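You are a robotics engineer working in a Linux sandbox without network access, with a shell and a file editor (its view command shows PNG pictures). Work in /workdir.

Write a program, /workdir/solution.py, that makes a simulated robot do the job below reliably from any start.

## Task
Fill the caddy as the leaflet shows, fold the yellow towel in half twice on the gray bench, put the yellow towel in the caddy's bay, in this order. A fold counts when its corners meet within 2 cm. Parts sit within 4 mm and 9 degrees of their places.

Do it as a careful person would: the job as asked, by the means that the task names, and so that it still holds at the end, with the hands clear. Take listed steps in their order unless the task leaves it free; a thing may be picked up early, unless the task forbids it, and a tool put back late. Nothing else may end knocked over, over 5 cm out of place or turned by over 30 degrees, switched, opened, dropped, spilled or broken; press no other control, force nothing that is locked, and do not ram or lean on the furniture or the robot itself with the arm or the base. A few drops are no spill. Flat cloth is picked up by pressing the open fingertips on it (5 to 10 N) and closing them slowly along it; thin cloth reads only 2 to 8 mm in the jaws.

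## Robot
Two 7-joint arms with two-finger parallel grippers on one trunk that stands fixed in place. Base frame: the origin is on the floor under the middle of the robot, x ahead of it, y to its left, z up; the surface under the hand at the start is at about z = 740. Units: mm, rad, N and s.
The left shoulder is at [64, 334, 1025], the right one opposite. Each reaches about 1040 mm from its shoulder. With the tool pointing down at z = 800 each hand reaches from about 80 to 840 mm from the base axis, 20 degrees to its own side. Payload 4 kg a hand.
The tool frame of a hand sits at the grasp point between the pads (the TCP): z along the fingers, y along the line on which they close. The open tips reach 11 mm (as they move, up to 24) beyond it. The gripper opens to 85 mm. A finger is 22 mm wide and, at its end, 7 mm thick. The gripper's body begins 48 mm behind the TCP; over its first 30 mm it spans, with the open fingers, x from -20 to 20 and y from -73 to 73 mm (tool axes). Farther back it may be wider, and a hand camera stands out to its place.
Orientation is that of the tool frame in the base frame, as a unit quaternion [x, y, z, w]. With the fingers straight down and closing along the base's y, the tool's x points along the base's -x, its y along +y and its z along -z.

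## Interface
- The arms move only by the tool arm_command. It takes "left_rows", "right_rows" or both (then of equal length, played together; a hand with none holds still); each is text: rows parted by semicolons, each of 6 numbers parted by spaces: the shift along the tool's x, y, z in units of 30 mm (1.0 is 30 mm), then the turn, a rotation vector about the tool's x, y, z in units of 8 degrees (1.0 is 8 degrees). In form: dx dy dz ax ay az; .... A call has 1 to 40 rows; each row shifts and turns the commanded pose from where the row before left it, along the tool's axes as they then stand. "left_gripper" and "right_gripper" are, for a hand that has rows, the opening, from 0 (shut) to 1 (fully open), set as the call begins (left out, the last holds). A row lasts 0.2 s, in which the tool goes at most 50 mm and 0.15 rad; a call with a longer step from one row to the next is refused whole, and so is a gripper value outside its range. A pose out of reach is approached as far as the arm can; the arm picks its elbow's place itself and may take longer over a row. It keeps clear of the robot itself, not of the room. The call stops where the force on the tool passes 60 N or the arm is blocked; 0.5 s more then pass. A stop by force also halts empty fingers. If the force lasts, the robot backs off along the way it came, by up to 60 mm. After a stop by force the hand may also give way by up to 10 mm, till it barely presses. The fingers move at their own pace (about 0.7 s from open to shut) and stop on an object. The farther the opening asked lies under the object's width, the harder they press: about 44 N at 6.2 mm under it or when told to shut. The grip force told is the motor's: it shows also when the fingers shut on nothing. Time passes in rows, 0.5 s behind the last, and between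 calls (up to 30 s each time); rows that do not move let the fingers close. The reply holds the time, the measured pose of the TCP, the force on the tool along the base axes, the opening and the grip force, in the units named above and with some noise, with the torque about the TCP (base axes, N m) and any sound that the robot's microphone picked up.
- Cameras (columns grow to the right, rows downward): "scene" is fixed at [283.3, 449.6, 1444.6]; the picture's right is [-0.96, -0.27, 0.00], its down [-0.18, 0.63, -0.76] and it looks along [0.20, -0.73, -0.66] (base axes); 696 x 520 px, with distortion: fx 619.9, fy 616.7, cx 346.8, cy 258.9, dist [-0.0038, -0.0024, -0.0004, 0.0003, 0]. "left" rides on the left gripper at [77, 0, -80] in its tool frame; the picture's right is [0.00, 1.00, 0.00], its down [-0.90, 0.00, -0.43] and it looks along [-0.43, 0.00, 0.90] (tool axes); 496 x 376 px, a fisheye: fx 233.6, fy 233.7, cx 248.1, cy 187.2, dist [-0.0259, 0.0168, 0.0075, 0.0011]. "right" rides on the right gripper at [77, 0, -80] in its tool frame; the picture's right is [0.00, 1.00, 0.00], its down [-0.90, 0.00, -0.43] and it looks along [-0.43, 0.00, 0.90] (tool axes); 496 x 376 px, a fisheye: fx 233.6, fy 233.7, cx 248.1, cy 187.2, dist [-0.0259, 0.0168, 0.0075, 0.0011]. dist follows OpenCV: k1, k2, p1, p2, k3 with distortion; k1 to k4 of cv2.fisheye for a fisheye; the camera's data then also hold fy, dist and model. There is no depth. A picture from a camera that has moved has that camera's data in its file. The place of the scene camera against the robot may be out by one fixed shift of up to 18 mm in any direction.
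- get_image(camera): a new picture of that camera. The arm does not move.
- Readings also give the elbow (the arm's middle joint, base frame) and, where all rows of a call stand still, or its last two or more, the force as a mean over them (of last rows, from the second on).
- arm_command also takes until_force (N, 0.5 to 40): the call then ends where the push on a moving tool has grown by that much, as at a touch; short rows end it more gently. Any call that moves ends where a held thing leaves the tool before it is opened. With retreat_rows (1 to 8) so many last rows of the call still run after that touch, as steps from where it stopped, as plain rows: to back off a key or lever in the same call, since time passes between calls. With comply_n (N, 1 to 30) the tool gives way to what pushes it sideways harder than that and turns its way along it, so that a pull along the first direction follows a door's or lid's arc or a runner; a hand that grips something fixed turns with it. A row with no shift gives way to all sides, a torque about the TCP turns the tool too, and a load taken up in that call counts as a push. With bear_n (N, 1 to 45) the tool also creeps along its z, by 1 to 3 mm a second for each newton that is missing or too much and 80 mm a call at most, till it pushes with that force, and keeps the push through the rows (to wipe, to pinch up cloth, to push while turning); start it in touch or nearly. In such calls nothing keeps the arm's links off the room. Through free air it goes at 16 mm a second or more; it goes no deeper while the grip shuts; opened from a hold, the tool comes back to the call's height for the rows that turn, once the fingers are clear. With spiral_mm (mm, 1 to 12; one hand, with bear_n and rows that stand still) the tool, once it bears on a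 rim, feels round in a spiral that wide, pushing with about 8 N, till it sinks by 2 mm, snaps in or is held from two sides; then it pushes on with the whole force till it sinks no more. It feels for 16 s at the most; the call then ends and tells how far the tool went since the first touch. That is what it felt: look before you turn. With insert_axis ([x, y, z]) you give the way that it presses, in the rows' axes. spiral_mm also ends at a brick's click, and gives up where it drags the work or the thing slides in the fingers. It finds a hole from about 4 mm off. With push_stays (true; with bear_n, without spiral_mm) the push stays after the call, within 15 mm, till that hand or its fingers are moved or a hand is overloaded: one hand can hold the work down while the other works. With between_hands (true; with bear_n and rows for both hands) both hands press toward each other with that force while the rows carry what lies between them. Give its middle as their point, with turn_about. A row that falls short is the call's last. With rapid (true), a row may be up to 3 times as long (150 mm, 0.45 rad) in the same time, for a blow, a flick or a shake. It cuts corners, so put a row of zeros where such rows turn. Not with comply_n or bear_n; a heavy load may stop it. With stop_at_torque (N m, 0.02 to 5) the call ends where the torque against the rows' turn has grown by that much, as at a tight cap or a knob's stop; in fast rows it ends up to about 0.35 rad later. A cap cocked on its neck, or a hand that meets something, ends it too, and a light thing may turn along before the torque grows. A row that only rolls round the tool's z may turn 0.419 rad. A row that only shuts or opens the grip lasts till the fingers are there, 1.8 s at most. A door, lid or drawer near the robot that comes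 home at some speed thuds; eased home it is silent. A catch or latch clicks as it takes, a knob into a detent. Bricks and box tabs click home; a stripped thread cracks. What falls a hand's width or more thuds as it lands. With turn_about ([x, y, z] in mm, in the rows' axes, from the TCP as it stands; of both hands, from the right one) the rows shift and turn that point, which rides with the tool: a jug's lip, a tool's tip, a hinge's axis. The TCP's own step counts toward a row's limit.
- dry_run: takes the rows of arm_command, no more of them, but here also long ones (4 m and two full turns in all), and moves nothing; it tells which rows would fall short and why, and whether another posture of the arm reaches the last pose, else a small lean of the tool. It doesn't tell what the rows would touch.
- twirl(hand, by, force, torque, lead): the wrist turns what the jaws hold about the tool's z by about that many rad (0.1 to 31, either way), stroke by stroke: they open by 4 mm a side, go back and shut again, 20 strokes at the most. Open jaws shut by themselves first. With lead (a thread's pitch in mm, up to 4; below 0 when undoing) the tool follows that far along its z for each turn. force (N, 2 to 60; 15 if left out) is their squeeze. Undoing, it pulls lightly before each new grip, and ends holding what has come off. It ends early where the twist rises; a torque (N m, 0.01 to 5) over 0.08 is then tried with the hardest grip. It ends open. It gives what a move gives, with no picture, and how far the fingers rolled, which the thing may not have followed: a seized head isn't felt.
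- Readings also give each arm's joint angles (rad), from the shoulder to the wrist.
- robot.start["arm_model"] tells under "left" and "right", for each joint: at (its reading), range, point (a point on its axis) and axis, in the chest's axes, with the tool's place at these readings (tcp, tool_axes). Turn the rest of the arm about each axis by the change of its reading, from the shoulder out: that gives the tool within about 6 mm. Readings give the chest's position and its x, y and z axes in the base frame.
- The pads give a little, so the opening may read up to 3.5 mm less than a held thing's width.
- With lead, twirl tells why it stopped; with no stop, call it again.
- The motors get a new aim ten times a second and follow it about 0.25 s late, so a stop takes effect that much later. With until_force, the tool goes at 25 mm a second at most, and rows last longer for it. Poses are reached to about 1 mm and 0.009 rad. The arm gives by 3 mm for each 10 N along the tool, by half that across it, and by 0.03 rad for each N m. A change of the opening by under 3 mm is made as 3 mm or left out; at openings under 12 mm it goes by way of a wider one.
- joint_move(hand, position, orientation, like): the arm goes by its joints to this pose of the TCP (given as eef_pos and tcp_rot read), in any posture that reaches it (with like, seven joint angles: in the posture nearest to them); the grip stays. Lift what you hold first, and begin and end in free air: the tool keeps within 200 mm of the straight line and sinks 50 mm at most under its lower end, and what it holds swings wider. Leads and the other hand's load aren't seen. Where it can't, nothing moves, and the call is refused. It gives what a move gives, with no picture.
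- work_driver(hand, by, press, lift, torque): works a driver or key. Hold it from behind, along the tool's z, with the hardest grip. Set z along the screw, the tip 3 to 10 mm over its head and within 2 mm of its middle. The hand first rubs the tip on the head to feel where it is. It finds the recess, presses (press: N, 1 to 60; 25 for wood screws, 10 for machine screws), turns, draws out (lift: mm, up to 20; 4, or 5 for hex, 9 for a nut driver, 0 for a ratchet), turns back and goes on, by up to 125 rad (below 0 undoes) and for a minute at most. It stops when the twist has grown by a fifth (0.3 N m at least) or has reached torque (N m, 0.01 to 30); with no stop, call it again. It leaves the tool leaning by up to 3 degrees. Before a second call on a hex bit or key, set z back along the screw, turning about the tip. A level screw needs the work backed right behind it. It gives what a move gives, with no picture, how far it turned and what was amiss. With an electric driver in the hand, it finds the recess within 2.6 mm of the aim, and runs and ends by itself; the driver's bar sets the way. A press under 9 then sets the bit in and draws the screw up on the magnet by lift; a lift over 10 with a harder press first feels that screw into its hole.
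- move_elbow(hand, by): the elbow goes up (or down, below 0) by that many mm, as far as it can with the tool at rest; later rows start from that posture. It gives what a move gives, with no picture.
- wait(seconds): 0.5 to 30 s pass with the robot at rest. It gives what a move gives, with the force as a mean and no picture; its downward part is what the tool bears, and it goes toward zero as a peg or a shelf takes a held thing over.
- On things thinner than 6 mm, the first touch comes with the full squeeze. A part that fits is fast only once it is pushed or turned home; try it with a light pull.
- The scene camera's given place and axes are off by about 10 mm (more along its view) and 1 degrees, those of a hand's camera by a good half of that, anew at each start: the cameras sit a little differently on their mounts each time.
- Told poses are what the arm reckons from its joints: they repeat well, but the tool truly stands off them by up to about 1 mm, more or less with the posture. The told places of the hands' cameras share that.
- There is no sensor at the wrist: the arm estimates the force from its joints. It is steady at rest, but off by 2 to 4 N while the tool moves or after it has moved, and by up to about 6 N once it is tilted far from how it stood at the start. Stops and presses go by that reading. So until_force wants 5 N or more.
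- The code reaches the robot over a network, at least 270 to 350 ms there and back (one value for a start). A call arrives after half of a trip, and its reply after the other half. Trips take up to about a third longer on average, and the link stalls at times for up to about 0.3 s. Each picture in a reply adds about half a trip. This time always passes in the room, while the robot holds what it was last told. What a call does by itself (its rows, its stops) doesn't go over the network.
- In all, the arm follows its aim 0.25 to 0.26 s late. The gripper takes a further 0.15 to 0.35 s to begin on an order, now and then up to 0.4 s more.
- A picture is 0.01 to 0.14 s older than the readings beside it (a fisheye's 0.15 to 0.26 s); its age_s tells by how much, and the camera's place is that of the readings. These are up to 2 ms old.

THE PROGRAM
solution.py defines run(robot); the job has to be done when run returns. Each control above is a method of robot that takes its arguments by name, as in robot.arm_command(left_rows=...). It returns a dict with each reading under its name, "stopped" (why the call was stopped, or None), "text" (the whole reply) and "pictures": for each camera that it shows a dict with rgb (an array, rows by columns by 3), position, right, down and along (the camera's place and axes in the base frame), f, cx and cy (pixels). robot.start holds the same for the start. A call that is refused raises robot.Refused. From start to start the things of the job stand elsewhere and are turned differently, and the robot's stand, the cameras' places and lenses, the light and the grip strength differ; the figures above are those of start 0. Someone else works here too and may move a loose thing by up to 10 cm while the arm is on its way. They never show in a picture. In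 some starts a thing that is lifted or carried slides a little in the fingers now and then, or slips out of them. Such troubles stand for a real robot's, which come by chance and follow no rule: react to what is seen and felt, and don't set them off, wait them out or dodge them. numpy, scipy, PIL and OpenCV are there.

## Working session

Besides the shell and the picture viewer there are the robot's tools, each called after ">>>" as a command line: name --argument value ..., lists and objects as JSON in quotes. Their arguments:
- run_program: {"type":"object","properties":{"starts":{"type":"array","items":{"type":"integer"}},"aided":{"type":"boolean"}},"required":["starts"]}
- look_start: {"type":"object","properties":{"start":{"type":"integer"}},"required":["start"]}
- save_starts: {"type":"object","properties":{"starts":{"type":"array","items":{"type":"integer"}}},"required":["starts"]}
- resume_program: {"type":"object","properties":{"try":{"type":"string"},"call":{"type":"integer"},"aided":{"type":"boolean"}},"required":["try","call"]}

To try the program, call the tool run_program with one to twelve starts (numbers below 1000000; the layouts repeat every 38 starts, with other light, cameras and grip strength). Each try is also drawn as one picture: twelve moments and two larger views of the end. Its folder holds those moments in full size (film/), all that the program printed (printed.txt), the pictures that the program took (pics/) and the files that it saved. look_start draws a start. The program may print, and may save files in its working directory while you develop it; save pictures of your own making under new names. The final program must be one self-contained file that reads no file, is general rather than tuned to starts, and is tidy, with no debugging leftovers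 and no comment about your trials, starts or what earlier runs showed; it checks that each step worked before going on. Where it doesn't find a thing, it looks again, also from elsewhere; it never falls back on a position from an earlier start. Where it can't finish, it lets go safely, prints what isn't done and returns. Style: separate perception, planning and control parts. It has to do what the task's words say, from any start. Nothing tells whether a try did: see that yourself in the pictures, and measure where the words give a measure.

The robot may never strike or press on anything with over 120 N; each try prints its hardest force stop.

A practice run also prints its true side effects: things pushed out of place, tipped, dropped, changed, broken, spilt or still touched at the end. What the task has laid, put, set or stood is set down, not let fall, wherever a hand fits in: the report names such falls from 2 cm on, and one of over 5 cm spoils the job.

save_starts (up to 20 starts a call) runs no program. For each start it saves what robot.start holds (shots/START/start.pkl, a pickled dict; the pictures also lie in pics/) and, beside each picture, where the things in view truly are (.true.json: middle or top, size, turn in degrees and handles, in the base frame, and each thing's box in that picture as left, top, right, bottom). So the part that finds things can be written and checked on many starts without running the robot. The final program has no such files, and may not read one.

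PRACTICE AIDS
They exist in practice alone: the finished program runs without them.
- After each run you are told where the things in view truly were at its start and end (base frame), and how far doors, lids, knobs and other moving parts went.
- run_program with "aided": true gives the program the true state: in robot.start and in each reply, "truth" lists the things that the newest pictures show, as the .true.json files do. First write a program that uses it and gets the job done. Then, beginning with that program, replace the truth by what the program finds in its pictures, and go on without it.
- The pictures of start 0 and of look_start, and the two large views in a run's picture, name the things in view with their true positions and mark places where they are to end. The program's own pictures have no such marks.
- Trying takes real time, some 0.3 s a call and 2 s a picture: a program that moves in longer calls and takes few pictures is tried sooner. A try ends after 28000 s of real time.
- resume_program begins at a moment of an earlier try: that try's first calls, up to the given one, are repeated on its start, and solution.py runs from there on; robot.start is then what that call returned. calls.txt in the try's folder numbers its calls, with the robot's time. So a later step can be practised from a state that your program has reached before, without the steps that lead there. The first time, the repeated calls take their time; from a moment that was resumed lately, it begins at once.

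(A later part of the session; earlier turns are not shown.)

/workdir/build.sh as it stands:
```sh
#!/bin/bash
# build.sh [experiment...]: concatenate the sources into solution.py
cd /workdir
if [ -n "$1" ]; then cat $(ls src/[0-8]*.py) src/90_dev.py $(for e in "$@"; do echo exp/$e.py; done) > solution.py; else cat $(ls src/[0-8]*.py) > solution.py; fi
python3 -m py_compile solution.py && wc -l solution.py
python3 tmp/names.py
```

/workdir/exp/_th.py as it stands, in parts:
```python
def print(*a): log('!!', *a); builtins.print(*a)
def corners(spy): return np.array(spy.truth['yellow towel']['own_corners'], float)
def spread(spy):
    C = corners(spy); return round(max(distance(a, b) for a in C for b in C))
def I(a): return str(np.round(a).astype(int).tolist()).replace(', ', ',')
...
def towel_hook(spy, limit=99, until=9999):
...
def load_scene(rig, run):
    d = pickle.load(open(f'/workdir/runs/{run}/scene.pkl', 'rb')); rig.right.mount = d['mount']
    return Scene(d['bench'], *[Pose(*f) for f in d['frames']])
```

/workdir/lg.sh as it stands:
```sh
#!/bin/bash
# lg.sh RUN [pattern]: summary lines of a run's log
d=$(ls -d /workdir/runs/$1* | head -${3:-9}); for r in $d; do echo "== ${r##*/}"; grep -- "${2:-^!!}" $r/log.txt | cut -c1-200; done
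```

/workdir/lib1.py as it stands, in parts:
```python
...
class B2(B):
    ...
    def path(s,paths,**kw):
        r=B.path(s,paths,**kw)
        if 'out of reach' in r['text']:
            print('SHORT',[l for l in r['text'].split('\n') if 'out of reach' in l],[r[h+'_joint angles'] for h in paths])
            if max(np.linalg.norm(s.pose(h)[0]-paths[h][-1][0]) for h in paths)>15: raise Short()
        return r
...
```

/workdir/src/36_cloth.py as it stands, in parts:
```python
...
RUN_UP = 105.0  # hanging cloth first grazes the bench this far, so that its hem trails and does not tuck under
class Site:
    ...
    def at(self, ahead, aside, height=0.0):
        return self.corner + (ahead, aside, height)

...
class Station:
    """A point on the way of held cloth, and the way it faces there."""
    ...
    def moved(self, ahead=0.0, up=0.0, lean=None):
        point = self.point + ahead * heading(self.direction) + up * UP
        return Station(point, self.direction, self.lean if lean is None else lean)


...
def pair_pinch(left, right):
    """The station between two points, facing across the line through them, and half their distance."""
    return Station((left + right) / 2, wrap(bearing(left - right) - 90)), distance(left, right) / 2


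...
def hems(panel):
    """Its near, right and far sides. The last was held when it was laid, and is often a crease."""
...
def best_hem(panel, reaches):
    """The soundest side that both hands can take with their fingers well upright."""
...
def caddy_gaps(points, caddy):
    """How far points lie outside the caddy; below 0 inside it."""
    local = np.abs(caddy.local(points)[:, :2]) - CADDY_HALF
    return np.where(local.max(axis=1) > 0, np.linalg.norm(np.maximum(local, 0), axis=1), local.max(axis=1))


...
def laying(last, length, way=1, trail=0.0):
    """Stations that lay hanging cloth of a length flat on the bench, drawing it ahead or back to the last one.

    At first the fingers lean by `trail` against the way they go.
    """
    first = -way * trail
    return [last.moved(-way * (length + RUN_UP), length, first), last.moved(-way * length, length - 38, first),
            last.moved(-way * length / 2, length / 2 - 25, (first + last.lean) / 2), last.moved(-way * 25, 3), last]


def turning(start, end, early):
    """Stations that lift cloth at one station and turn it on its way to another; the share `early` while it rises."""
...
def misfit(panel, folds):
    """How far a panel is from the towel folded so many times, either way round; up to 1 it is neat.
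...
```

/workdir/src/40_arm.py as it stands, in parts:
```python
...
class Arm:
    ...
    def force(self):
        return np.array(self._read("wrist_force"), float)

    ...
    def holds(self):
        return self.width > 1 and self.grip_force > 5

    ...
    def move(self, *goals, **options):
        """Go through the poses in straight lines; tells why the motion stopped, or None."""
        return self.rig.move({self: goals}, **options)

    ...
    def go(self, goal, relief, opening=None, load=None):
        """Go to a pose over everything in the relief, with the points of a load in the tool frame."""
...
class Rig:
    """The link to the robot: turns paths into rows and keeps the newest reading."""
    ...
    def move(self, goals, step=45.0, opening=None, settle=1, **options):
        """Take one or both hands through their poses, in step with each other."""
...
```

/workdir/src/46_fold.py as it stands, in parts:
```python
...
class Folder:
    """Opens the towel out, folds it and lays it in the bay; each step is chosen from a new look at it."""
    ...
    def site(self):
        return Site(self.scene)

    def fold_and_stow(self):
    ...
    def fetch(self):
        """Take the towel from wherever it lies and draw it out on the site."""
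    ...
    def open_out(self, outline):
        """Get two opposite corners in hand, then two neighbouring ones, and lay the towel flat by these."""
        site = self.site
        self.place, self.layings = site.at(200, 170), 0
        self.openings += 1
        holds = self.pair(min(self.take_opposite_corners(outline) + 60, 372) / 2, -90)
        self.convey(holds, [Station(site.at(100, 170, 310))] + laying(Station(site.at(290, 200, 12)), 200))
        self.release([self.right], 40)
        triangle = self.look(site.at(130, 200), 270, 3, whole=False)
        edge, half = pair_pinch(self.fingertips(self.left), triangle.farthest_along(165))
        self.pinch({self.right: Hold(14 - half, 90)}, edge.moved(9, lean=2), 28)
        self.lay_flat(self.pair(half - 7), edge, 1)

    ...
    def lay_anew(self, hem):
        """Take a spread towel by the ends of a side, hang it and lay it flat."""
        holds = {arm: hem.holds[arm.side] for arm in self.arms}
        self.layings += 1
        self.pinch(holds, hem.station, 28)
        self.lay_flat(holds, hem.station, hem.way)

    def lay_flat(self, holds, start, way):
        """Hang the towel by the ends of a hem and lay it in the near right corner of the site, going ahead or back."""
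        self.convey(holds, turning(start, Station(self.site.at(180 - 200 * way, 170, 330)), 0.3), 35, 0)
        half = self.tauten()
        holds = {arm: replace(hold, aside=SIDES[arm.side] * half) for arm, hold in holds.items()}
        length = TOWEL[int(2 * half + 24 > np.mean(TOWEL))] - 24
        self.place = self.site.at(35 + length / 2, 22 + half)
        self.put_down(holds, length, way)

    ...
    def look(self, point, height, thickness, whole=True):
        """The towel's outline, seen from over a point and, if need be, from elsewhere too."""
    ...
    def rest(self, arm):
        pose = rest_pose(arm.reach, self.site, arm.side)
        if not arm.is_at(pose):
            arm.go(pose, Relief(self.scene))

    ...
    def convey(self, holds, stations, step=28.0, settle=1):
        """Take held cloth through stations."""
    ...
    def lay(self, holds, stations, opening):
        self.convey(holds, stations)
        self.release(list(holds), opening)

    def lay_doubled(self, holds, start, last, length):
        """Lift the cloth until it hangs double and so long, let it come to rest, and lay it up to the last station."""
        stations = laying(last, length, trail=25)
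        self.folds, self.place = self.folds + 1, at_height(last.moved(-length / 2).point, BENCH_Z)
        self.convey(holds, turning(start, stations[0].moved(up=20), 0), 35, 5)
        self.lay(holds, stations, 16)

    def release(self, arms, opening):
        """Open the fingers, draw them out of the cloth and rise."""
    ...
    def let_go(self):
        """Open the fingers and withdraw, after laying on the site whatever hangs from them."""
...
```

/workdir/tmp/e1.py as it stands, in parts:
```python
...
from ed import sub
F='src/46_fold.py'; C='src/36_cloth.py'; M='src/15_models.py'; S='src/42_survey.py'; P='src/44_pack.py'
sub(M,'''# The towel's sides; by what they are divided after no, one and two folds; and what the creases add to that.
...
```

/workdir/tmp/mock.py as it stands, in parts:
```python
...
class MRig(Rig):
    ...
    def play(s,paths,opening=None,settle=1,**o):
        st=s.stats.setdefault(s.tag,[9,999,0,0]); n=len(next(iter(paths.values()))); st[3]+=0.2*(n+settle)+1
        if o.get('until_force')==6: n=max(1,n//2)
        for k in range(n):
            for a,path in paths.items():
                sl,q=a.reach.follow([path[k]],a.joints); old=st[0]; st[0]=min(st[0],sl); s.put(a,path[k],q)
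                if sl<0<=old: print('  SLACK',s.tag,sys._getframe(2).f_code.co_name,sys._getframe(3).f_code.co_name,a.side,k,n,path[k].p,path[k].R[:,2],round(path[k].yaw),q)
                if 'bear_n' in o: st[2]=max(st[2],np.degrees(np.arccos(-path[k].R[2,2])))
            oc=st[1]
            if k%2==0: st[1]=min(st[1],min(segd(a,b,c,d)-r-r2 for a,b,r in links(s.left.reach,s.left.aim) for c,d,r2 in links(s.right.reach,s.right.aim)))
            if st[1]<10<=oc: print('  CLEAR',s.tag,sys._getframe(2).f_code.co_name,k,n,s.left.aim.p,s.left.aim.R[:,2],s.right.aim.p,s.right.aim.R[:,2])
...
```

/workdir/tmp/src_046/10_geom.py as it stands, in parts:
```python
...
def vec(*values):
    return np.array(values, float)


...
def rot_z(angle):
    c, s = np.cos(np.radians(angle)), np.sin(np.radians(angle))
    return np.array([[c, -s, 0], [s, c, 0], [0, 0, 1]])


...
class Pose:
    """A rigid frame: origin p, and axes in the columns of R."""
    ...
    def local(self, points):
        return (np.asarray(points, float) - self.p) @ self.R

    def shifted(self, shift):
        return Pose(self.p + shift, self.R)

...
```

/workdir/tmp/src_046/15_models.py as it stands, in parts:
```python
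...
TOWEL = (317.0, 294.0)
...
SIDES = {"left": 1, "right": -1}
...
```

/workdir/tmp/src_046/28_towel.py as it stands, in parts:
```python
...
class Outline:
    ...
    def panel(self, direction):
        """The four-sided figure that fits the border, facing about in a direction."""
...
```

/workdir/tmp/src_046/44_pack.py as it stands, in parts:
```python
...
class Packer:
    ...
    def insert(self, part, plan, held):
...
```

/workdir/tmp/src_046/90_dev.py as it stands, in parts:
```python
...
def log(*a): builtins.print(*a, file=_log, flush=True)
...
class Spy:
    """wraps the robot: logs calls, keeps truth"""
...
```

```bash
cd /workdir; python3 - <<'E'
import sys; sys.path.insert(0,'tmp'); from ed import sub
C='src/36_cloth.py'; F='src/46_fold.py'
sub(F,"Station(self.site.at(180 - 200 * way, 170, 330)), 0.3), 35, 0)","Station(self.site.at(100, 170, 330)), 0.3), 35, 0)")
sub(C,'''    first = -way * trail
    return [last.moved(-way * (length + RUN_UP), length, first), last.moved(-way * length, length - 38, first),
            last.moved(-way * length / 2, length / 2 - 25, (first + last.lean) / 2), last.moved(-way * 25, 3), last]
''','''    lean = -way * trail
    first = last.moved(-way * (length + RUN_UP), length, lean)
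    return [*[first.moved(up=20)] * 6, first, last.moved(-way * length, length - 38, lean),
            last.moved(-way * length / 2, length / 2 - 25, (lean + last.lean) / 2), last.moved(-way * 25, 3), last]
''')
sub(C,"    At first the fingers lean by `trail` against the way they go.","    It first hangs still for a moment, from fingers that lean by `trail` against the way they go.")
sub(F,'''        self.convey(holds, turning(start, stations[0].moved(up=20), 0), 35, 5)
        self.lay(holds, stations, 16)''','''        self.lay(holds, turning(start, stations[0], 0) + stations, 16)''')
sub(F,"[Station(site.at(100, 170, 310))] + laying(Station(site.at(290, 200, 12)), 200))","[Station(site.at(100, 170, 310))] + laying(Station(site.at(290, 200, 12)), 200)[5:])")
sub('tmp/mock.py',"if o.get('until_force')==6: n=max(1,n//2)","if o.get('until_force')==6: n=max(1,n//3)")
E
cat > exp/lab1.py <<'E'
PLAN = {3: 'nf nf fw fw n0 n0', 13: 'fw fw n0 n0 nf nf', 22: 'n0 n0 nf nf fw fw', 29: 'nf nf n0 n0 fw fw'}
def run(robot):
    spy = Spy(robot); rig = Rig(spy); towel_hook(spy, 20, 640); mode = ['fw']; last_way = [1]
    def rel(F):
        s, half = pair_pinch(*map(F.fingertips, F.arms)); return I(Pose(s.point, rot_z(s.direction)).local(corners(spy)))
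    def put_down(self, holds, length, way):
        m = mode[0]; last_way[0] = way
        last = Station(self.place + vec(way * length / 2, 0, 6 if m == 'nf' else 12), 0, way * 15 if m == 'nf' else 0)
        log('!!   hang', m, way, f'half{holds[self.left].aside:.0f} len{length}', rel(self), [a.width for a in self.arms], [a.force[1] for a in self.arms])
        self.convey(holds, laying(last, length, way)); log('!!   laid', rel(self))
        if m == 'fw':
            rig.play({arm: [arm.aim] for arm in self.arms}, 28, 0); log('!!   open', rel(self)); self.left.look()
            rig.move({arm: [arm.aim.shifted(vec(x, SIDES[arm.side] * y, z)) for x, y, z in ((0, 0, -8), (50, 8, -8), (55, 8, 80))] for arm in self.arms}, 15, settle=0)
        else:
            self.release(list(holds), 40 if m == 'nf' else 28)
        self.left.look()
    Folder.put_down = put_down
    try:
        scene = load_scene(rig, f'046_start{START}'); F = Folder(rig, scene); todo = PLAN[START].split(); first = True
        while todo:
            try:
                F.rest(F.left); o = F.look(F.place, 400, 3); p = o.panel(10); reaches = {arm.side: arm.reach for arm in F.arms}
                if caddy_gaps(o.border, scene.caddy).min() < 0: F.fetch()
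                elif o.area < 0.5 * np.prod(TOWEL) or best_hem(p, reaches).flaw > 80: mode[0] = 'fw'; first = True; F.open_out(o)
                else:
                    H = list(hems(p)); h = best_hem(p, reaches) if first else H[0 if last_way[0] > 0 else 2]; first = False
                    mode[0] = todo.pop(0)
                    if h.way > 0 and mode[0] == 'fw': mode[0] = 'nf'
                    if mode[0] == 'fw': h.way = 1
                    F.lay_anew(h)
            except (Trouble, spy.Refused) as t: print('trouble', t); F.let_go()
        Folder.is_neat = lambda s, p, f: misfit(p, f) < 2
        F.fold_and_stow(); print('DONE', spread(spy), I(scene.caddy.local(corners(spy))))
    except (Trouble, Enough) as t: print('FAILED', t)
E
./build.sh _th lab1; time python3 tmp/mock.py 3,21,8,13,20,29
```

```text
2866 solution.py
TWICE run
3 [345.  83.] fetch 0.14/189/0 openR 0.04/65/2 openL 0.04/65/2 relayN 0.15/145/2 relayR 0.08/60/5 relayF 0.01/142/4 fold1 0.15/74/0 fold2 0.14/46/8 stow 0.14/112/0 end 0.94/534/0 [30, 138, 142, 34, 39, 40, 29, 32, 34, 4]
21 [395.  68.] fetch 0.15/185/0 openR 0.06/77/4 openL 0.06/77/4 relayN 0.15/145/2 relayR 0.04/45/8 relayF 0.02/142/9 fold1 0.15/63/0 fold2 0.03/48/8 stow 0.07/113/3 end 0.76/529/0 
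  CLEAR relayR go 10 12 [430.  -51.8 863.7] [ 0.  0. -1.] [700.  -51.8 863.7] [ 0.  0. -1.]
8 [395. -70.] fetch 0.15/183/0 openR 0.18/101/2 openL 0.18/101/2 relayN 0.15/145/2 relayR 0.15/7/2 relayF 0.02/142/2 fold1 0.18/103/0 fold2 0.14/45/8 stow 0.26/103/0 end 0.51/550/0 
13 [280.  25.] fetch 0.14/164/0 openR 0.13/80/2 openL 0.13/80/2 relayN 0.07/145/2 relayR 0.14/69/2 relayF 0.18/143/2 fold1 0.14/108/0 fold2 0.19/45/8 stow 0.27/97/0 end 0.82/532/0 
20 [280. -70.] fetch 0.15/180/0 openR 0.18/118/2 openL 0.18/118/2 relayN 0.06/145/2 relayR 0.15/63/2 relayF 0.29/142/2 fold1 0.17/129/0 fold2 0.22/45/8 stow 0.43/97/0 end 0.77/550/0 
29 [ 345. -109.] fetch 0.16/176/0 openR 0.22/117/2 openL 0.22/117/2 relayN 0.14/145/2 relayR 0.14/29/2 relayF 0.26/142/2 fold1 0.16/123/0 fold2 0.14/45/8 stow 0.22/103/0 end 0.88/550/0 
real	0m19.623s
user	0m18.233s
sys	0m1.489s
```

>>> run_program --starts '[3,13,22,29]' --aided true

```text
start 3: the program ran to its end; ended at 668 s after 272 calls; force stops 0; side effects: none; picture: runs/047_start3/film.png
truly, at the start (base frame, mm): green caddy middle [558.0, -109.0, 755.0], turned -107.0 degrees; bamboo rib middle [645.0, -424.0, 776.0], turned -89.0 degrees; blue rib middle [688.0, -423.0, 776.0], turned -89.0 degrees; red rib middle [602.0, -424.0, 776.0], turned -89.0 degrees; slip jar middle [354.0, -372.0, 765.0], turned 65.0 degrees; texture roller middle [427.0, -311.0, 773.0], turned 65.0 degrees; round stamp middle [635.0, -574.0, 766.0], turned -101.0 degrees; square stamp middle [462.0, -436.0, 775.0], turned -9.0 degrees; slip brush middle [412.0, -386.0, 819.0], turned -89.0 degrees; yellow towel middle [668.0, 41.0, 759.0], its own corners [[628.0, 36.0, 741.0], [579.0, 106.0, 757.0], [722.0, 20.0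, 760.0], [740.0, -54.0, 771.0]], 26% lying open; gray bench top [735.0, -120.0, 740.0], turned -90.0 degrees; caddy's bay top [611.0, -125.0, 746.0], turned -107.0 degrees; drying board middle [547.0, -425.0, 754.0], turned -89.0 degrees
truly, at the end (base frame, mm): green caddy middle [558.0, -109.0, 755.0], turned -107.0 degrees; bamboo rib middle [645.0, -424.0, 776.0], turned -89.0 degrees; blue rib middle [688.0, -423.0, 776.0], turned -89.0 degrees; red rib middle [602.0, -424.0, 776.0], turned -89.0 degrees; slip jar middle [354.0, -372.0, 765.0], turned 65.0 degrees; texture roller middle [427.0, -311.0, 773.0], turned 65.0 degrees; round stamp middle [635.0, -574.0, 766.0], turned -101.0 degrees; slip brush middle [412.0, -386.0, 819.0], turned -89.0 degrees; yellow towel middle [602.0, 214.0, 749.0], its own corners [[669.0, 87.0, 751.0], [719.0, 349.0, 750.0], [503.0, 243.0, 759.0], [439.0, 112.0, 753.0]], 53% lying open; gray bench top [735.0, -120.0, 740.0], turned -90.0 degrees; caddy's bay top [611.0, -125.0, 746.0], turned -107.0 degrees
trouble the fingers did not catch it
trouble the hands did not get it to its place: stopped in row 31 (right hand): the held thing left the tool; the commanded pose is now the measured one
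trouble the hands did not get it to its place: stopped in row 9 (left hand): the held thing left the tool; the commanded pose is now the measured one
FAILED

start 13: the program ran to its end; ended at 552 s after 214 calls; force stops 0; side effects: none; picture: runs/047_start13/film.png
truly, at the start (base frame, mm): green caddy middle [468.0, -142.0, 755.0], turned -96.0 degrees; bamboo rib middle [507.0, -459.0, 776.0], turned -87.0 degrees; blue rib middle [550.0, -456.0, 776.0], turned -87.0 degrees; red rib middle [464.0, -461.0, 776.0], turned -87.0 degrees; slip jar middle [387.0, -637.0, 765.0], turned -160.0 degrees; texture roller middle [451.0, -534.0, 782.0], turned 81.0 degrees; round stamp middle [347.0, -484.0, 775.0], turned 49.0 degrees; square stamp middle [298.0, -587.0, 766.0], turned 34.0 degrees; slip brush middle [272.0, -431.0, 819.0], turned -87.0 degrees; yellow towel middle [404.0, 46.0, 763.0], its own corners [[374.0, 42.0, 741.0], [319.0, 97.0, 764.0], [468.0, 55.0, 741.0], [474.0, -35.0, 743.0]], 23% lying open; gray bench top [585.0, -170.0, 740.0], turned -90.0 degrees; caddy's bay top [523.0, -148.0, 746.0], turned -96.0 degrees; drying board middle [409.0, -464.0, 754.0], turned -87.0 degrees; throwing kit leaflet middle [783.0, -175.0, 873.0], turned -83.0 degrees
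truly, at the end (base frame, mm): green caddy middle [468.0, -142.0, 755.0], turned -96.0 degrees; bamboo rib middle [507.0, -459.0, 776.0], turned -87.0 degrees; blue rib middle [550.0, -456.0, 776.0], turned -87.0 degrees; red rib middle [464.0, -461.0, 776.0], turned -87.0 degrees; slip jar middle [387.0, -637.0, 765.0], turned -160.0 degrees; texture roller middle [451.0, -534.0, 782.0], turned 81.0 degrees; round stamp middle [347.0, -484.0, 775.0], turned 49.0 degrees; square stamp middle [298.0, -587.0, 766.0], turned 34.0 degrees; slip brush middle [272.0, -431.0, 819.0], turned -87.0 degrees; yellow towel middle [523.0, -143.0, 754.0], its own corners [[611.0, -103.0, 768.0], [602.0, -95.0, 755.0], [590.0, -69.0, 750.0], [601.0, -106.0, 749.0]], 25% lying open; gray bench top [585.0, -170.0, 740.0], turned -90.0 degrees; caddy's bay top [523.0, -148.0, 746.0], turned -96.0 degrees; throwing kit leaflet middle [791.0, -179.0, 873.0], turned -84.0 degrees; drying board middle [409.0, -464.0, 754.0], turned -87.0 degrees
DONE 44 [[136,54,28],[126,61,15],[112,86,10],[127,50,9]]

start 22: the program ran to its end; ended at 543 s after 210 calls; force stops 0; side effects: none; picture: runs/047_start22/film.png
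truly, at the start (base frame, mm): green caddy middle [501.0, -236.0, 755.0], turned -86.0 degrees; bamboo rib middle [604.0, -533.0, 776.0], turned -89.0 degrees; blue rib middle [647.0, -532.0, 776.0], turned -89.0 degrees; red rib middle [561.0, -534.0, 776.0], turned -89.0 degrees; slip jar middle [416.0, -712.0, 765.0], turned -92.0 degrees; texture roller middle [519.0, -416.0, 750.0], turned 1.0 degrees; round stamp middle [391.0, -414.0, 766.0], turned 142.0 degrees; square stamp middle [361.0, -701.0, 766.0], turned -47.0 degrees; slip brush middle [370.0, -497.0, 819.0], turned -89.0 degrees; yellow towel middle [578.0, -60.0, 757.0], its own corners [[536.0, -99.0, 741.0], [476.0, -28.0, 760.0], [631.0, -64.0, 758.0], [686.0, -94.0, 742.0]], 23% lying open; gray bench top [685.0, -220.0, 740.0], turned -90.0 degrees; caddy's bay top [556.0, -232.0, 746.0], turned -86.0 degrees; drying board middle [506.0, -535.0, 754.0], turned -89.0 degrees; throwing kit leaflet middle [850.0, -215.0, 873.0], turned -108.0 degrees
truly, at the end (base frame, mm): green caddy middle [501.0, -236.0, 755.0], turned -86.0 degrees; bamboo rib middle [604.0, -533.0, 776.0], turned -89.0 degrees; blue rib middle [647.0, -532.0, 776.0], turned -89.0 degrees; red rib middle [561.0, -534.0, 776.0], turned -89.0 degrees; slip jar middle [416.0, -712.0, 765.0], turned -92.0 degrees; texture roller middle [519.0, -416.0, 750.0], turned 1.0 degrees; round stamp middle [391.0, -414.0, 766.0], turned 142.0 degrees; square stamp middle [361.0, -701.0, 766.0], turned -47.0 degrees; slip brush middle [370.0, -497.0, 819.0], turned -89.0 degrees; yellow towel middle [554.0, -220.0, 755.0], its own corners [[616.0, -152.0, 763.0], [601.0, -135.0, 754.0], [606.0, -139.0, 753.0], [608.0, -138.0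, 747.0]], 22% lying open; gray bench top [685.0, -220.0, 740.0], turned -90.0 degrees; caddy's bay top [556.0, -232.0, 746.0], turned -86.0 degrees; drying board middle [506.0, -535.0, 754.0], turned -89.0 degrees; throwing kit leaflet middle [850.0, -215.0, 873.0], turned -108.0 degrees
DONE 24 [[121,74,23],[108,92,14],[112,88,13],[114,89,7]]

start 29: the program ran to its end; ended at 513 s after 206 calls; force stops 0; side effects: none; picture: runs/047_start29/film.png
truly, at the start (base frame, mm): green caddy middle [567.0, -318.0, 755.0], turned -116.0 degrees; bamboo rib middle [645.0, -627.0, 776.0], turned -90.0 degrees; blue rib middle [688.0, -627.0, 776.0], turned -90.0 degrees; red rib middle [602.0, -628.0, 776.0], turned -90.0 degrees; slip jar middle [687.0, -754.0, 765.0], turned 57.0 degrees; texture roller middle [440.0, -809.0, 773.0], turned -88.0 degrees; round stamp middle [481.0, -757.0, 766.0], turned -131.0 degrees; square stamp middle [556.0, -750.0, 766.0], turned 15.0 degrees; slip brush middle [412.0, -589.0, 819.0], turned -90.0 degrees; yellow towel middle [582.0, -112.0, 758.0], its own corners [[531.0, -104.0, 741.0], [510.0, -28.0, 764.0], [615.0, -115.0, 741.0], [567.0, -177.0, 742.0]], 24% lying open; gray bench top [735.0, -320.0, 740.0], turned -90.0 degrees; caddy's bay top [617.0, -341.0, 746.0], turned -116.0 degrees; drying board middle [547.0, -628.0, 754.0], turned -90.0 degrees
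truly, at the end (base frame, mm): green caddy middle [567.0, -318.0, 755.0], turned -116.0 degrees; bamboo rib middle [645.0, -627.0, 776.0], turned -90.0 degrees; blue rib middle [688.0, -627.0, 776.0], turned -90.0 degrees; red rib middle [602.0, -628.0, 776.0], turned -90.0 degrees; slip jar middle [687.0, -754.0, 765.0], turned 57.0 degrees; round stamp middle [481.0, -757.0, 766.0], turned -131.0 degrees; square stamp middle [556.0, -750.0, 766.0], turned 15.0 degrees; slip brush middle [412.0, -589.0, 819.0], turned -90.0 degrees; yellow towel middle [621.0, -330.0, 755.0], its own corners [[718.0, -311.0, 747.0], [714.0, -310.0, 757.0], [716.0, -290.0, 747.0], [715.0, -311.0, 749.0]], 24% lying open; gray bench top [735.0, -320.0, 740.0], turned -90.0 degrees; caddy's bay top [617.0, -342.0, 746.0], turned -116.0 degrees; drying board middle [547.0, -628.0, 754.0], turned -90.0 degrees; throwing kit leaflet middle [891.0, -307.0, 873.0], turned -89.0 degrees
DONE 22 [[132,71,7],[128,70,17],[121,89,7],[129,70,9]]
```

```bash
cd /workdir; ./lg.sh 047
```

```text
== 047_start13
!!   look#3 area 0.22 cut 0 flaws [227,191,193] C [[94,18,1],[39,73,24],[188,31,1],[194,-59,3]]
!! STEP fetch #3 t15.1
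!!   look#5 area 0.20 cut 0 flaws [256,205,199] C [[94,18,1],[39,73,24],[188,31,1],[194,-59,3]]
!!   pinch r w2.7 at[57,67] corner 23
!!   look#19 area 0.28 cut 0 flaws [110,256,141] C [[194,100,19],[340,34,21],[158,206,7],[145,242,4]]
!! STEP open_out #19 t48.8
!!   pinch l w3.7 at[114,192] corner 21
!!   tip [16,-55,-276] true [12,-51,-298]
!!   caught r w2.0 L279 corner1 [19,-1,-4] z [1125,1102,1301,1367]
!!   tip [-16,33,-336] true [-17,50,-353]
!!   caught l w2.0 L338 corner3 [14,0,11] z [1172,1378,1167,1045]
!!   look#55 area 0.54 cut 103 flaws [59,185,138] C [[96,170,8],[324,-10,8],[132,212,3],[289,400,25]]
!!   pinch r w2.4 at[116,174] corner 14
!!   hang fw 1 half142 len270.0 [[0,-150,338],[17,-120,61],[90,86,124],[0,158,342]] [2.0, 2.4] [np.float64(-2.5), np.float64(1.0)]
!!   laid [[0,-149,26],[-264,-105,1],[-162,64,1],[0,158,26]]
!!   open [[8,-145,25],[-263,-104,1],[-162,64,1],[13,152,18]]
!!   look#70 area 0.81 cut 0 flaws [81,31,48] C [[340,13,1],[48,56,1],[143,228,1],[318,298,22]]
!! STEP lay_anew #70 t173.5
!!   pinch l w2.0 at[65,65] corner 2 r w2.0 at[330,28] corner 13
!!   hang fw 1 half137 len293.0 [[0,-148,334],[0,142,326],[-5,139,40],[14,-131,40]] [2.0, 2.0] [np.float64(-2.7), np.float64(1.4)]
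!!   laid [[0,-148,20],[-1,143,10],[-274,152,1],[-279,-140,1]]
!!   open [[-13,-134,24],[-12,143,13],[-274,153,1],[-276,-140,1]]
!!   panel#86 f0 m0.65 [505,202] -3 L [309.8 310.6] W [294.1 290.6] stray [6,2,2,7] blunt [10,2,2,1] C [[153,-148,7],[150,134,11],[-155,147,1],[-159,-146,1]] [282,293,305,313]
!! STEP lay_anew #86 t220.6
!!   pinch l w3.1 at[90,315] corner 17 r w2.0 at[73,56] corner 13
!!   hang fw 1 half133 len293.0 [[-13,-172,43],[-1,107,26],[1,150,321],[-1,-143,324]] [2.0, 2.0] [np.float64(-3.3), np.float64(3.1)]
!!   laid [[-276,-174,1],[-301,115,1],[0,148,4],[0,-144,12]]
!!   open [[-276,-175,1],[-297,114,1],[10,136,16],[3,-139,15]]
!!   panel#102 f0 m0.80 [478,162] 3 L [310.2 308.2] W [289.2 294.6] stray [5,3,3,5] blunt [1,6,4,4] C [[-154,-148,1],[-159,141,1],[155,147,6],[152,-136,11]] [283,289,307,314]
!! STEP lay_anew #102 t258.5
!!   pinch l w2.4 at[47,259] corner 14 r w2.4 at[66,0] corner 22
!!   hang n0 -1 half131 len293.0 [[0,-152,327],[-1,147,327],[-11,147,42],[4,-131,48]] [2.4, 2.4] [np.float64(-1.7), np.float64(2.7)]
!!   laid [[-1,-152,11],[-1,146,12],[284,148,6],[279,-138,12]]
!!   panel#117 f0 m1.48 [450,177] -1 L [297.2 300.3] W [293.2 284.5] stray [4,15,5,6] blunt [1,3,0,8] C [[-163,-144,4],[-148,141,1],[146,150,6],[145,-136,12]] [286,286,294,308]
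!! STEP lay_anew #117 t295.3
!!   pinch l w2.4 at[311,285] corner 13 r w2.4 at[304,23] corner 9
!!   hang n0 1 half133 len293.0 [[-7,-149,40],[4,139,49],[0,149,325],[0,-133,335]] [2.4, 2.4] [np.float64(-3.7), np.float64(1.4)]
!!   laid [[-285,-147,4],[-278,145,1],[0,148,11],[0,-133,20]]
!!   panel#135 f0 m1.63 [480,180] 0 L [299.  311.4] W [284.4 293.9] stray [5,3,12,13] blunt [2,5,3,16] C [[-156,-146,4],[-150,146,1],[149,149,3],[151,-123,8]] [272,292,299,308]
!! STEP lay_anew #135 t341.7
!!   pinch l w2.4 at[64,287] corner 15 r w2.0 at[58,23] corner 14
!!   hang nf -1 half133 len293.0 [[0,-148,327],[-1,149,327],[-5,149,42],[38,-119,50]] [2.4, 2.0] [np.float64(-2.9), np.float64(1.5)]
!!   laid [[0,-147,9],[0,149,6],[282,166,2],[292,-111,11]]
!!   panel#152 f0 m1.19 [451,189] 4 L [303.9 306.2] W [292.3 288.6] stray [6,6,9,8] blunt [3,8,1,13] C [[-156,-146,7],[-148,140,1],[153,147,2],[146,-130,11]] [277,285,301,302]
!! STEP lay_anew #152 t386.2
!!   pinch l w2.4 at[304,306] corner 21 r w2.4 at[315,53] corner 12
!!   hang nf 1 half129 len293.0 [[-13,-160,49],[1,127,49],[0,152,327],[1,-133,338]] [2.4, 2.4] [np.float64(-2.2), np.float64(2.6)]
!!   laid [[-283,-152,6],[-279,137,1],[0,151,6],[-3,-132,17]]
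!!   panel#167 f0 m1.21 [479,168] -1 L [296.4 304.7] W [290.4 294. ] stray [6,4,14,12] blunt [1,7,2,17] C [[-152,-147,6],[-149,142,1],[146,145,11],[147,-125,10]] [270,289,295,300]
!! STEP fold_sheet #167 t423.1
!!   pinch l w2.4 at[201,276] corner 131 r w2.4 at[199,12] corner 131
!!   panel#181 f1 m0.52 [479,147] 28 L [295.4 294.8] W [155.4 156.1] stray [7,5,1,7] blunt [8,1,1,1] C [[-147,76,19],[141,74,1],[150,71,7],[-132,67,8]] [11,21]
!! STEP fold_strip #181 t463.3
!!   pinch l w4.1 at[168,175] corner 102 r w6.5 at[228,65] corner 166
!!   panel#202 f2 m1.71 [430,141] -2 L [179. 133.] W [160.8 152.5] stray [22,21,9,3] blunt [3,28,2,3] C [[-62,76,23],[-52,75,9],[-93,48,1],[-58,67,5]] [50]
!! STEP stow #202 t519.2
!!   pinch r w8.2 at[155,119] corner 88
!!   panel#214 f2 m1.39 [525,-139] -8 L [160.1 159.9] W [155.6 129.7] stray [21,11,11,20] blunt [25,1,2,1] C [[80,48,28],[70,55,15],[54,79,10],[70,44,9]] [44]
!! DONE 44 [[136,54,28],[126,61,15],[112,86,10],[127,50,9]]
== 047_start22
!!   look#3 area 0.23 cut 0 flaws [205,154,252] C [[242,-39,1],[182,32,20],[337,-4,18],[392,-34,2]]
!! STEP fetch #3 t15.0
!!   look#7 area 0.21 cut 0 flaws [220,156,252] C [[242,-39,1],[182,32,20],[337,-4,18],[392,-34,2]]
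!!   pinch r w3.3 at[210,22] corner 17
!!   look#18 area 0.32 cut 0 flaws [240,65,188] C [[275,174,1],[347,66,14],[159,177,5],[145,133,1]]
!! STEP open_out #18 t50.1
!!   pinch l w2.2 at[111,184] corner 35
!!   tip [58,-26,-262] true [64,-28,-286]
!!   caught r w1.5 L269 corner1 [30,4,4] z [1212,1106,1173,1332]
!!   tip [-6,53,-294] true [12,60,-323]
!!   caught l w1.5 L296 corner3 [30,6,17] z [1185,1367,1172,1071]
!!   look#54 area 0.58 cut 106 flaws [36,68,221] C [[92,182,1],[313,-9,7],[162,225,2],[295,408,20]]
!!   pinch r w1.9 at[111,189] corner 14
!!   hang fw 1 half133 len293.0 [[0,-148,331],[14,-81,60],[-2,-6,184],[5,162,335]] [1.5, 1.9] [np.float64(-2.1), np.float64(2.3)]
!!   laid [[1,-148,18],[-254,-49,1],[-123,2,1],[5,162,19]]
!!   open [[6,-148,22],[-253,-49,1],[-122,3,1],[-7,154,28]]
!!   look#69 area 0.59 cut 0 flaws [192,51,49] C [[351,2,5],[76,106,1],[205,159,1],[342,305,1]]
!! STEP lay_anew #69 t172.8
!!   pinch l w4.4 at[363,291] corner 33 r w1.5 at[342,17] corner 16
!!   hang n0 1 half144 len270.0 [[0,-156,342],[-3,-97,66],[44,112,111],[-28,130,308]] [3.0, 1.5] [np.float64(-3.1), np.float64(3.6)]
!!   laid [[0,-155,25],[-252,-107,2],[-153,96,1],[-33,133,12]]
!!   look#84 area 0.71 cut 0 flaws [74,46,37] C [[298,27,24],[54,60,2],[153,263,1],[274,320,1]]
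!! STEP lay_anew #84 t211.1
!!   MISS#90 op28.0 l w1.9 lean2 r w0.0 lean2
!!   pinch l w1.9 at[125,286] corner 25 r w3.0 at[67,75] corner 10
!!   hang n0 -1 half117 len293.0 [[1,-100,65],[0,-130,329],[-16,112,289],[45,133,79]] [1.9, 2.2] [np.float64(-4.5), np.float64(3.0)]
!!   laid [[255,-106,1],[0,-130,14],[16,106,1],[213,58,19]]
!!   look#103 area 0.70 cut 0 flaws [72,24,94] C [[290,34,1],[9,12,3],[59,242,1],[247,198,18]]
!! STEP lay_anew #103 t257.9
!!   MISS#109 op28.0 l w0.0 lean2 r w1.5 lean2
!!   pinch l w3.3 at[242,256] corner 65 r w1.5 at[277,50] corner 10
!!   hang nf 1 half106 len293.0 [[0,-119,326],[-3,-103,48],[-63,71,83],[-15,62,362]] [3.3, 1.5] [np.float64(-2.1), np.float64(1.8)]
!!   laid [[1,-120,7],[-276,-92,2],[-245,112,5],[-10,48,37]]
!!   look#122 area 0.68 cut 0 flaws [96,19,88] C [[338,2,2],[54,35,3],[85,240,4],[328,161,15]]
!! STEP lay_anew #122 t303.5
!!   pinch l w1.5 at[92,227] corner 11 r w1.9 at[65,51] corner 12
!!   hang nf -1 half137 len293.0 [[-1,-145,61],[0,-152,331],[1,150,327],[38,120,74]] [1.5, 1.9] [np.float64(-2.5), np.float64(2.0)]
!!   laid [[266,-155,1],[1,-152,10],[0,150,6],[264,149,1]]
!!   panel#137 f0 m1.94 [455,91] 2 L [272.7 287.9] W [305.1 281.6] stray [27,7,5,4] blunt [0,0,7,6] C [[138,-149,1],[-144,-141,1],[-123,166,8],[143,157,1]] [266,282,306,307]
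!! STEP lay_anew #137 t344.5
!!   pinch l w1.9 at[289,295] corner 9 r w2.2 at[290,20] corner 10
!!   hang nf 1 half139 len293.0 [[1,-152,324],[4,-152,65],[2,155,62],[0,151,326]] [1.9, 2.2] [np.float64(-3.5), np.float64(3.7)]
!!   laid [[0,-152,6],[-263,-156,1],[-265,157,3],[1,151,4]]
!!   panel#154 f0 m0.75 [500,104] 0 L [286.5 285.8] W [310.4 314.4] stray [5,3,4,5] blunt [7,5,5,6] C [[142,-154,1],[-139,-157,1],[-142,156,3],[142,147,1]] [281,284,301,313]
!! STEP lay_anew #154 t390.7
!!   pinch l w1.5 at[75,307] corner 12 r w2.2 at[78,22] corner 13
!!   hang fw 1 half143 len270.0 [[0,-165,66],[0,-158,327],[0,156,331],[6,137,52]] [1.5, 2.2] [np.float64(-2.7), np.float64(3.1)]
!!   laid [[-256,-168,11],[0,-159,11],[1,156,14],[-267,136,13]]
!!   open [[-252,-168,11],[-1,-134,30],[13,163,5],[-269,135,13]]
!!   panel#170 f0 m0.27 [476,100] 5 L [291.4 292.3] W [313.5 311. ] stray [4,5,2,2] blunt [3,7,4,1] C [[-142,-154,11],[144,-155,13],[148,156,5],[-135,149,13]] [284,286,304,312]
!! STEP fold_sheet #170 t428.1
!!   pinch l w3.0 at[172,303] corner 120 r w2.2 at[194,19] corner 126
!!   panel#184 f1 m0.35 [492,60] 28 L [313.6 315.7] W [146.7 145.7] stray [5,3,3,3] blunt [5,5,1,1] C [[-154,64,18],[-155,64,1],[154,71,1],[151,63,14]] [15,17]
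!! STEP fold_strip #184 t468.7
!!   pinch l w4.8 at[169,168] corner 120 r w3.3 at[229,66] corner 171
!!   panel#198 f2 m0.37 [448,53] 0 L [158.8 155.6] W [147.2 145.2] stray [4,4,3,1] blunt [3,7,1,1] C [[-71,68,21],[-80,65,7],[-76,69,6],[-61,56,1]] [25]
!! STEP stow #198 t510.6
!!   pinch r w5.2 at[158,114] corner 81
!!   panel#210 f2 m1.24 [553,-216] 12 L [164.3 127.5] W [142.7 129.9] stray [13,6,19,13] blunt [18,3,1,6] C [[75,49,23],[64,69,14],[68,64,13],[70,65,7]] [24]
!! DONE 24 [[121,74,23],[108,92,14],[112,88,13],[114,89,7]]
== 047_start29
!!   look#3 area 0.25 cut 0 flaws [166,192,221] C [[189,5,1],[168,81,24],[273,-6,1],[225,-68,2]]
!! STEP open_out #3 t14.9
!!   pinch r w3.2 at[177,65] corner 15
!!   tip [-37,24,-309] true [-51,-6,-372]
!!   caught l w1.7 L311 corner2 [-48,22,-10] z [1150,1384,1136,1025]
!!   tip [4,-80,-258] true [35,-71,-281]
!!   caught r w2.3 L265 corner1 [17,9,28] z [1231,1119,1167,1339]
!!   tip [12,16,-312] true [6,21,-329]
!!   caught l w1.7 L313 corner3 [16,1,10] z [1178,1378,1174,1068]
!!   look#50 area 0.51 cut 56 flaws [57,211,97] C [[139,206,1],[311,-1,5],[101,190,3],[290,403,27]]
!!   pinch r w3.5 at[121,196] corner 17
!!   hang fw 1 half131 len293.0 [[-61,156,115],[-4,-74,32],[-5,-150,313],[0,148,343]] [1.7, 1.7] [np.float64(-1.7), np.float64(3.2)]
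!!   laid [[-201,205,11],[-279,-77,11],[-3,-150,3],[1,149,26]]
!!   open [[-200,205,5],[-278,-76,10],[-11,-151,6],[-11,130,28]]
!!   panel#65 f0 m2.95 [581,64] -16 L [261.6 303.6] W [270.8 300.8] stray [18,5,3,10] blunt [6,7,3,2] C [[-143,144,5],[-137,-147,10],[167,-135,15],[77,140,16]] [220,289,291,304]
!! STEP lay_anew #65 t152.0
!!   pinch l w1.7 at[150,336] corner 11 r w1.7 at[81,79] corner 14
!!   hang nf -1 half136 len293.0 [[-4,145,319],[0,-145,338],[9,-151,24],[-4,141,23]] [1.7, 1.7] [np.float64(-2.9), np.float64(3.5)]
!!   laid [[-5,147,1],[3,-146,17],[298,-154,6],[302,141,1]]
!!   panel#80 f0 m0.83 [523,42] 0 L [307.9 312.2] W [294.  290.2] stray [4,5,3,2] blunt [3,6,3,2] C [[-146,148,1],[-158,-140,9],[153,-148,5],[156,147,1]] [288,295,302,311]
!! STEP lay_anew #80 t192.2
!!   MISS#86 op28.0 l w0.0 lean2 r w1.7 lean1
!!   pinch l w2.3 at[328,283] corner 7 r w1.7 at[324,18] corner 15
!!   hang nf 1 half135 len293.0 [[-5,162,46],[-19,-122,28],[0,-151,327],[1,144,325]] [2.3, 1.7] [np.float64(-1.7), np.float64(3.1)]
!!   laid [[-281,164,1],[-297,-128,10],[-1,-151,9],[1,144,7]]
!!   panel#99 f0 m1.74 [534,55] -1 L [297.9 316.3] W [309.5 266.3] stray [16,26,12,8] blunt [13,1,2,12] C [[-149,151,1],[-154,-141,10],[156,-146,2],[146,143,1]] [289,292,294,310]
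!! STEP lay_anew #99 t236.8
!!   pinch l w1.7 at[54,287] corner 32 r w1.7 at[45,46] corner 24
!!   hang n0 -1 half122 len293.0 [[8,148,343],[0,-142,342],[-9,-141,28],[-22,145,35]] [1.7, 1.7] [np.float64(-2.6), np.float64(4.6)]
!!   laid [[-2,149,27],[0,-142,28],[297,-145,1],[299,143,1]]
!!   panel#114 f0 m0.40 [517,38] 0 L [312.6 317.3] W [293.5 295.5] stray [4,2,3,4] blunt [7,3,3,5] C [[-156,147,4],[-158,-146,6],[156,-146,1],[157,142,1]] [288,293,313,314]
!! STEP lay_anew #114 t272.7
!!   pinch l w2.3 at[317,276] corner 11 r w2.0 at[321,16] corner 18
!!   hang n0 1 half131 len293.0 [[0,146,39],[-6,-145,39],[-1,-151,325],[1,143,325]] [2.3, 2.0] [np.float64(-2.4), np.float64(3.5)]
!!   laid [[-284,148,4],[-285,-145,6],[-1,-150,11],[2,144,12]]
!!   panel#129 f0 m0.58 [540,44] 1 L [311.5 310.6] W [292.1 296. ] stray [6,2,5,7] blunt [7,2,3,1] C [[-153,147,4],[-156,-145,6],[154,-146,10],[152,142,1]] [288,292,305,310]
!! STEP lay_anew #129 t311.6
!!   pinch l w1.7 at[55,283] corner 14 r w2.3 at[57,19] corner 12
!!   hang fw 1 half134 len293.0 [[1,148,327],[0,-136,336],[-6,-161,32],[-14,128,23]] [1.7, 2.0] [np.float64(-2.3), np.float64(2.8)]
!!   laid [[1,149,16],[0,-134,23],[-285,-163,1],[-294,128,14]]
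!!   open [[16,147,4],[13,-129,29],[-285,-162,1],[-293,129,14]]
!!   panel#145 f0 m1.80 [524,37] 3 L [330.5 333.2] W [309.  264.9] stray [16,25,19,7] blunt [9,2,22,8] C [[169,147,4],[166,-143,4],[-148,-146,1],[-141,145,14]] [290,291,310,314]
!! STEP lay_anew #145 t348.9
!!   MISS#151 op28.0 l w0.0 lean2 r w1.7 lean2
!!   pinch l w2.0 at[27,260] corner 25 r w1.7 at[50,25] corner 27
!!   hang fw 1 half119 len293.0 [[-18,147,30],[-20,-140,24],[-4,-148,330],[1,141,344]] [1.7, 1.7] [np.float64(-1.0), np.float64(4.0)]
!!   laid [[-297,145,1],[-298,-146,6],[7,-146,8],[1,141,26]]
!!   open [[-297,145,1],[-299,-146,6],[13,-151,9],[14,135,23]]
!!   panel#165 f0 m0.77 [528,28] -1 L [315.4 313.1] W [297.5 288.3] stray [2,15,5,2] blunt [3,3,1,3] C [[-158,146,1],[-154,-145,6],[158,-148,5],[158,146,1]] [291,294,312,316]
!! STEP fold_sheet #165 t395.8
!!   pinch l w2.3 at[186,270] corner 138 r w2.3 at[188,5] corner 138
!!   panel#179 f1 m0.61 [539,13] 28 L [299.5 297.1] W [158.4 156.9] stray [5,6,1,2] blunt [3,8,1,1] C [[150,79,3],[-142,79,6],[-153,71,1],[142,78,1]] [8,14]
!! STEP fold_strip #179 t435.6
!!   pinch l w3.5 at[168,176] corner 113 r w3.2 at[229,64] corner 182
!!   panel#193 f2 m0.91 [508,13] -2 L [161.6 147.1] W [154.5 157.9] stray [10,10,4,4] blunt [2,12,3,6] C [[-60,83,1],[-62,79,11],[-83,69,1],[-65,78,2]] [27]
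!! STEP stow #193 t477.2
!!   pinch r w6.7 at[170,124] corner 101
!!   panel#206 f2 m1.02 [623,-325] -29 L [170.7 142.2] W [148.6 121.9] stray [10,14,16,11] blunt [13,8,12,3] C [[77,58,7],[73,57,17],[65,76,7],[74,57,9]] [22]
!! DONE 22 [[132,71,7],[128,70,17],[121,89,7],[129,70,9]]
== 047_start3
!!   look#3 area 0.26 cut 0 flaws [218,136,206] C [[286,-47,1],[237,23,17],[380,-63,20],[398,-137,31]]
!! STEP fetch #3 t15.0
!!   look#5 area 0.24 cut 0 flaws [220,137,210] C [[286,-47,1],[237,23,17],[380,-63,20],[398,-137,31]]
!!   pinch r w2.7 at[263,6] corner 14
!!   look#18 area 0.31 cut 0 flaws [229,67,222] C [[267,155,7],[354,76,29],[166,159,16],[147,126,1]]
!! STEP open_out #18 t53.1
!!   pinch r w2.3 at[123,127] corner 17
!!   tip [-13,73,-300] true [-11,80,-315]
!!   caught l w2.3 L305 corner1 [18,0,19] z [1221,1077,1131,1377]
!!   tip [-8,-40,-312] true [-26,-31,-334]
!!   caught r w2.1 L313 corner3 [30,0,4] z [1170,1377,1169,1054]
!!   look#53 area 0.49 cut 39 flaws [223,104,116] C [[118,184,5],[289,406,17],[113,195,1],[324,0,18]]
!!   pinch r w3.1 at[131,202] corner 13
!!   hang fw 1 half129 len293.0 [[1,-149,322],[-1,150,335],[30,190,83],[-36,-71,19]] [2.3, 2.1] [np.float64(-3.4), np.float64(2.0)]
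!!   laid [[1,-146,10],[0,150,18],[-222,207,1],[-296,-81,8]]
!!   open [[12,-147,5],[-20,99,16],[-222,206,1],[-296,-80,8]]
!! SHORT ['right hand out of reach, approached as far as the arm can: row 4 (row 4: joint 4 at its end (1 is at the shoulder); short by 5.0 mm and 0.0 rad)']
!!   panel#68 f0 m2.21 [558,260] -13 L [292.7 319.9] W [275.4 299.7] stray [17,10,2,18] blunt [23,6,3,2] C [[165,-139,4],[84,113,13],[-149,147,1],[-149,-149,8]] [236,265,296,314]
!! STEP lay_anew #68 t176.2
!!   MISS#77 op28.0 l w0.0 lean2 r w0.0 lean2
!!   pinch l w2.3 at[114,338] corner 26 r w2.3 at[48,78] corner 6
!!   hang nf -1 half135 len293.0 [[12,-133,41],[34,152,64],[0,138,354],[0,-144,324]] [2.1, 2.3] [np.float64(-1.1), np.float64(2.3)]
!!   laid [[286,-138,3],[266,159,1],[6,137,31],[1,-144,5]]
!!   panel#92 f0 m1.63 [496,242] 5 L [299.1 327.4] W [297.1 287. ] stray [7,18,18,5] blunt [7,5,21,1] C [[157,-151,3],[157,145,1],[-143,146,5],[-139,-141,1]] [287,295,296,300]
!! STEP lay_anew #92 t234.0
!!   MISS#100 op28.0 l w2.3 lean2 r w0.0 lean5
!!   MISS#104 op44.0 r w0.0 lean5
!!   MISS#108 op60.0 r w0.0 lean5
!! trouble the fingers did not catch it
!!   panel#118 f0 m1.69 [536,234] 14 L [301.7 310.6] W [309.2 256.8] stray [17,23,17,12] blunt [17,0,10,14] C [[155,-143,5],[144,137,1],[-151,144,5],[-145,-144,1]] [280,288,295,300]
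!! STEP lay_anew #118 t295.3
!!   pinch l w1.7 at[290,306] corner 7 r w1.3 at[368,63] corner 16
!!   hang nf 1 half130 len293.0 [[15,-136,311],[2,139,323],[-14,150,28],[-1,-138,35]] [1.7, 0.4] [np.float64(-3.8), np.float64(2.8)]
!! trouble the hands did not get it to its place: stopped in row 31 (right hand): the held thing left the tool; the commanded pose is now the measured one
!!   look#138 area 0.64 cut 0 flaws [83,139,168] C [[176,-6,9],[269,130,1],[36,330,1],[-18,45,-17]]
!! STEP open_out #138 t353.4
!!   pinch l w1.7 at[43,307] corner 5
!! trouble the hands did not get it to its place: stopped in row 9 (left hand): the held thing left the tool; the commanded pose is now the measured one
!!   look#151 area 0.27 cut 0 flaws [173,180,176] C [[100,214,1],[116,306,1],[204,286,4],[77,165,31]]
!! STEP open_out #151 t386.1
!!   pinch l w3.1 at[49,213] corner 44
!!   tip [-14,-89,-240] true [-28,-37,-233]
!!   tip [-27,-109,-246] true [-77,23,-240]
!!   tip [-18,-78,-234] true [-16,-42,-231]
!!   caught r w1.3 L239 corner3 [-6,0,24] z [1356,1295,1170,1166]
!!   tip [-12,4,-366] true [-8,4,-384]
!!   caught l w2.1 L367 corner1 [17,0,14] z [1141,1012,1132,1401]
!!   look#205 area 0.47 cut 52 flaws [222,206,76] C [[92,222,10],[290,405,22],[103,236,3],[289,12,8]]
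!!   pinch r w2.1 at[110,227] corner 8
!!   hang fw 1 half127 len293.0 [[1,-149,333],[0,147,339],[0,-123,322],[7,-124,71]] [2.1, 2.1] [np.float64(-4.1), np.float64(3.0)]
!!   laid [[1,-149,20],[0,145,22],[0,-121,9],[-236,-131,1]]
!!   open [[5,-146,23],[-2,116,44],[-3,-124,9],[-236,-130,2]]
!! SHORT ['right hand out of reach, approached as far as the arm can: row 5 (row 5: joint 4 at its end (1 is at the shoulder); short by 14.0 mm and 0.0 rad)']
!!   look#220 area 0.45 cut 0 flaws [125,50,54] C [[377,1,6],[328,272,17],[366,25,31],[126,-16,2]]
!! STEP open_out #220 t538.6
!!   pinch r w2.3 at[143,8] corner 17
!!   tip [-48,51,-357] true [-43,51,-372]
!!   caught l w1.7 L362 corner1 [-12,1,31] z [1111,1049,1189,1394]
!!   tip [-14,-33,-298] true [1,-47,-320]
!!   caught r w2.1 L298 corner3 [32,-2,22] z [1215,1407,1152,1066]
!!   look#253 area 0.54 cut 29 flaws [193,129,107] C [[109,232,5],[289,365,4],[146,135,2],[306,-14,1]]
!!   MISS#258 op28.0 r w0.0 lean9
!!   pinch r w2.3 at[128,235] corner 20
!!   hang fw 1 half132 len293.0 [[-13,-145,323],[-1,122,322],[-2,-21,130],[7,-115,54]] [1.7, 2.1] [np.float64(-1.5), np.float64(1.9)]
!!   laid [[-13,-146,9],[0,122,3],[-174,20,18],[-254,-98,10]]
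!!   open [[-26,-147,8],[51,115,10],[-172,19,18],[-253,-97,11]]
!! SHORT ['right hand out of reach, approached as far as the arm can: row 5 (row 5: joint 4 at its end (1 is at the shoulder); short by 14.0 mm and 0.0 rad)']
!!   look#272 area 0.52 cut 0 flaws [157,74,103] C [[327,4,11],[377,266,10],[161,160,19],[97,29,13]]
!! FAILED 
```

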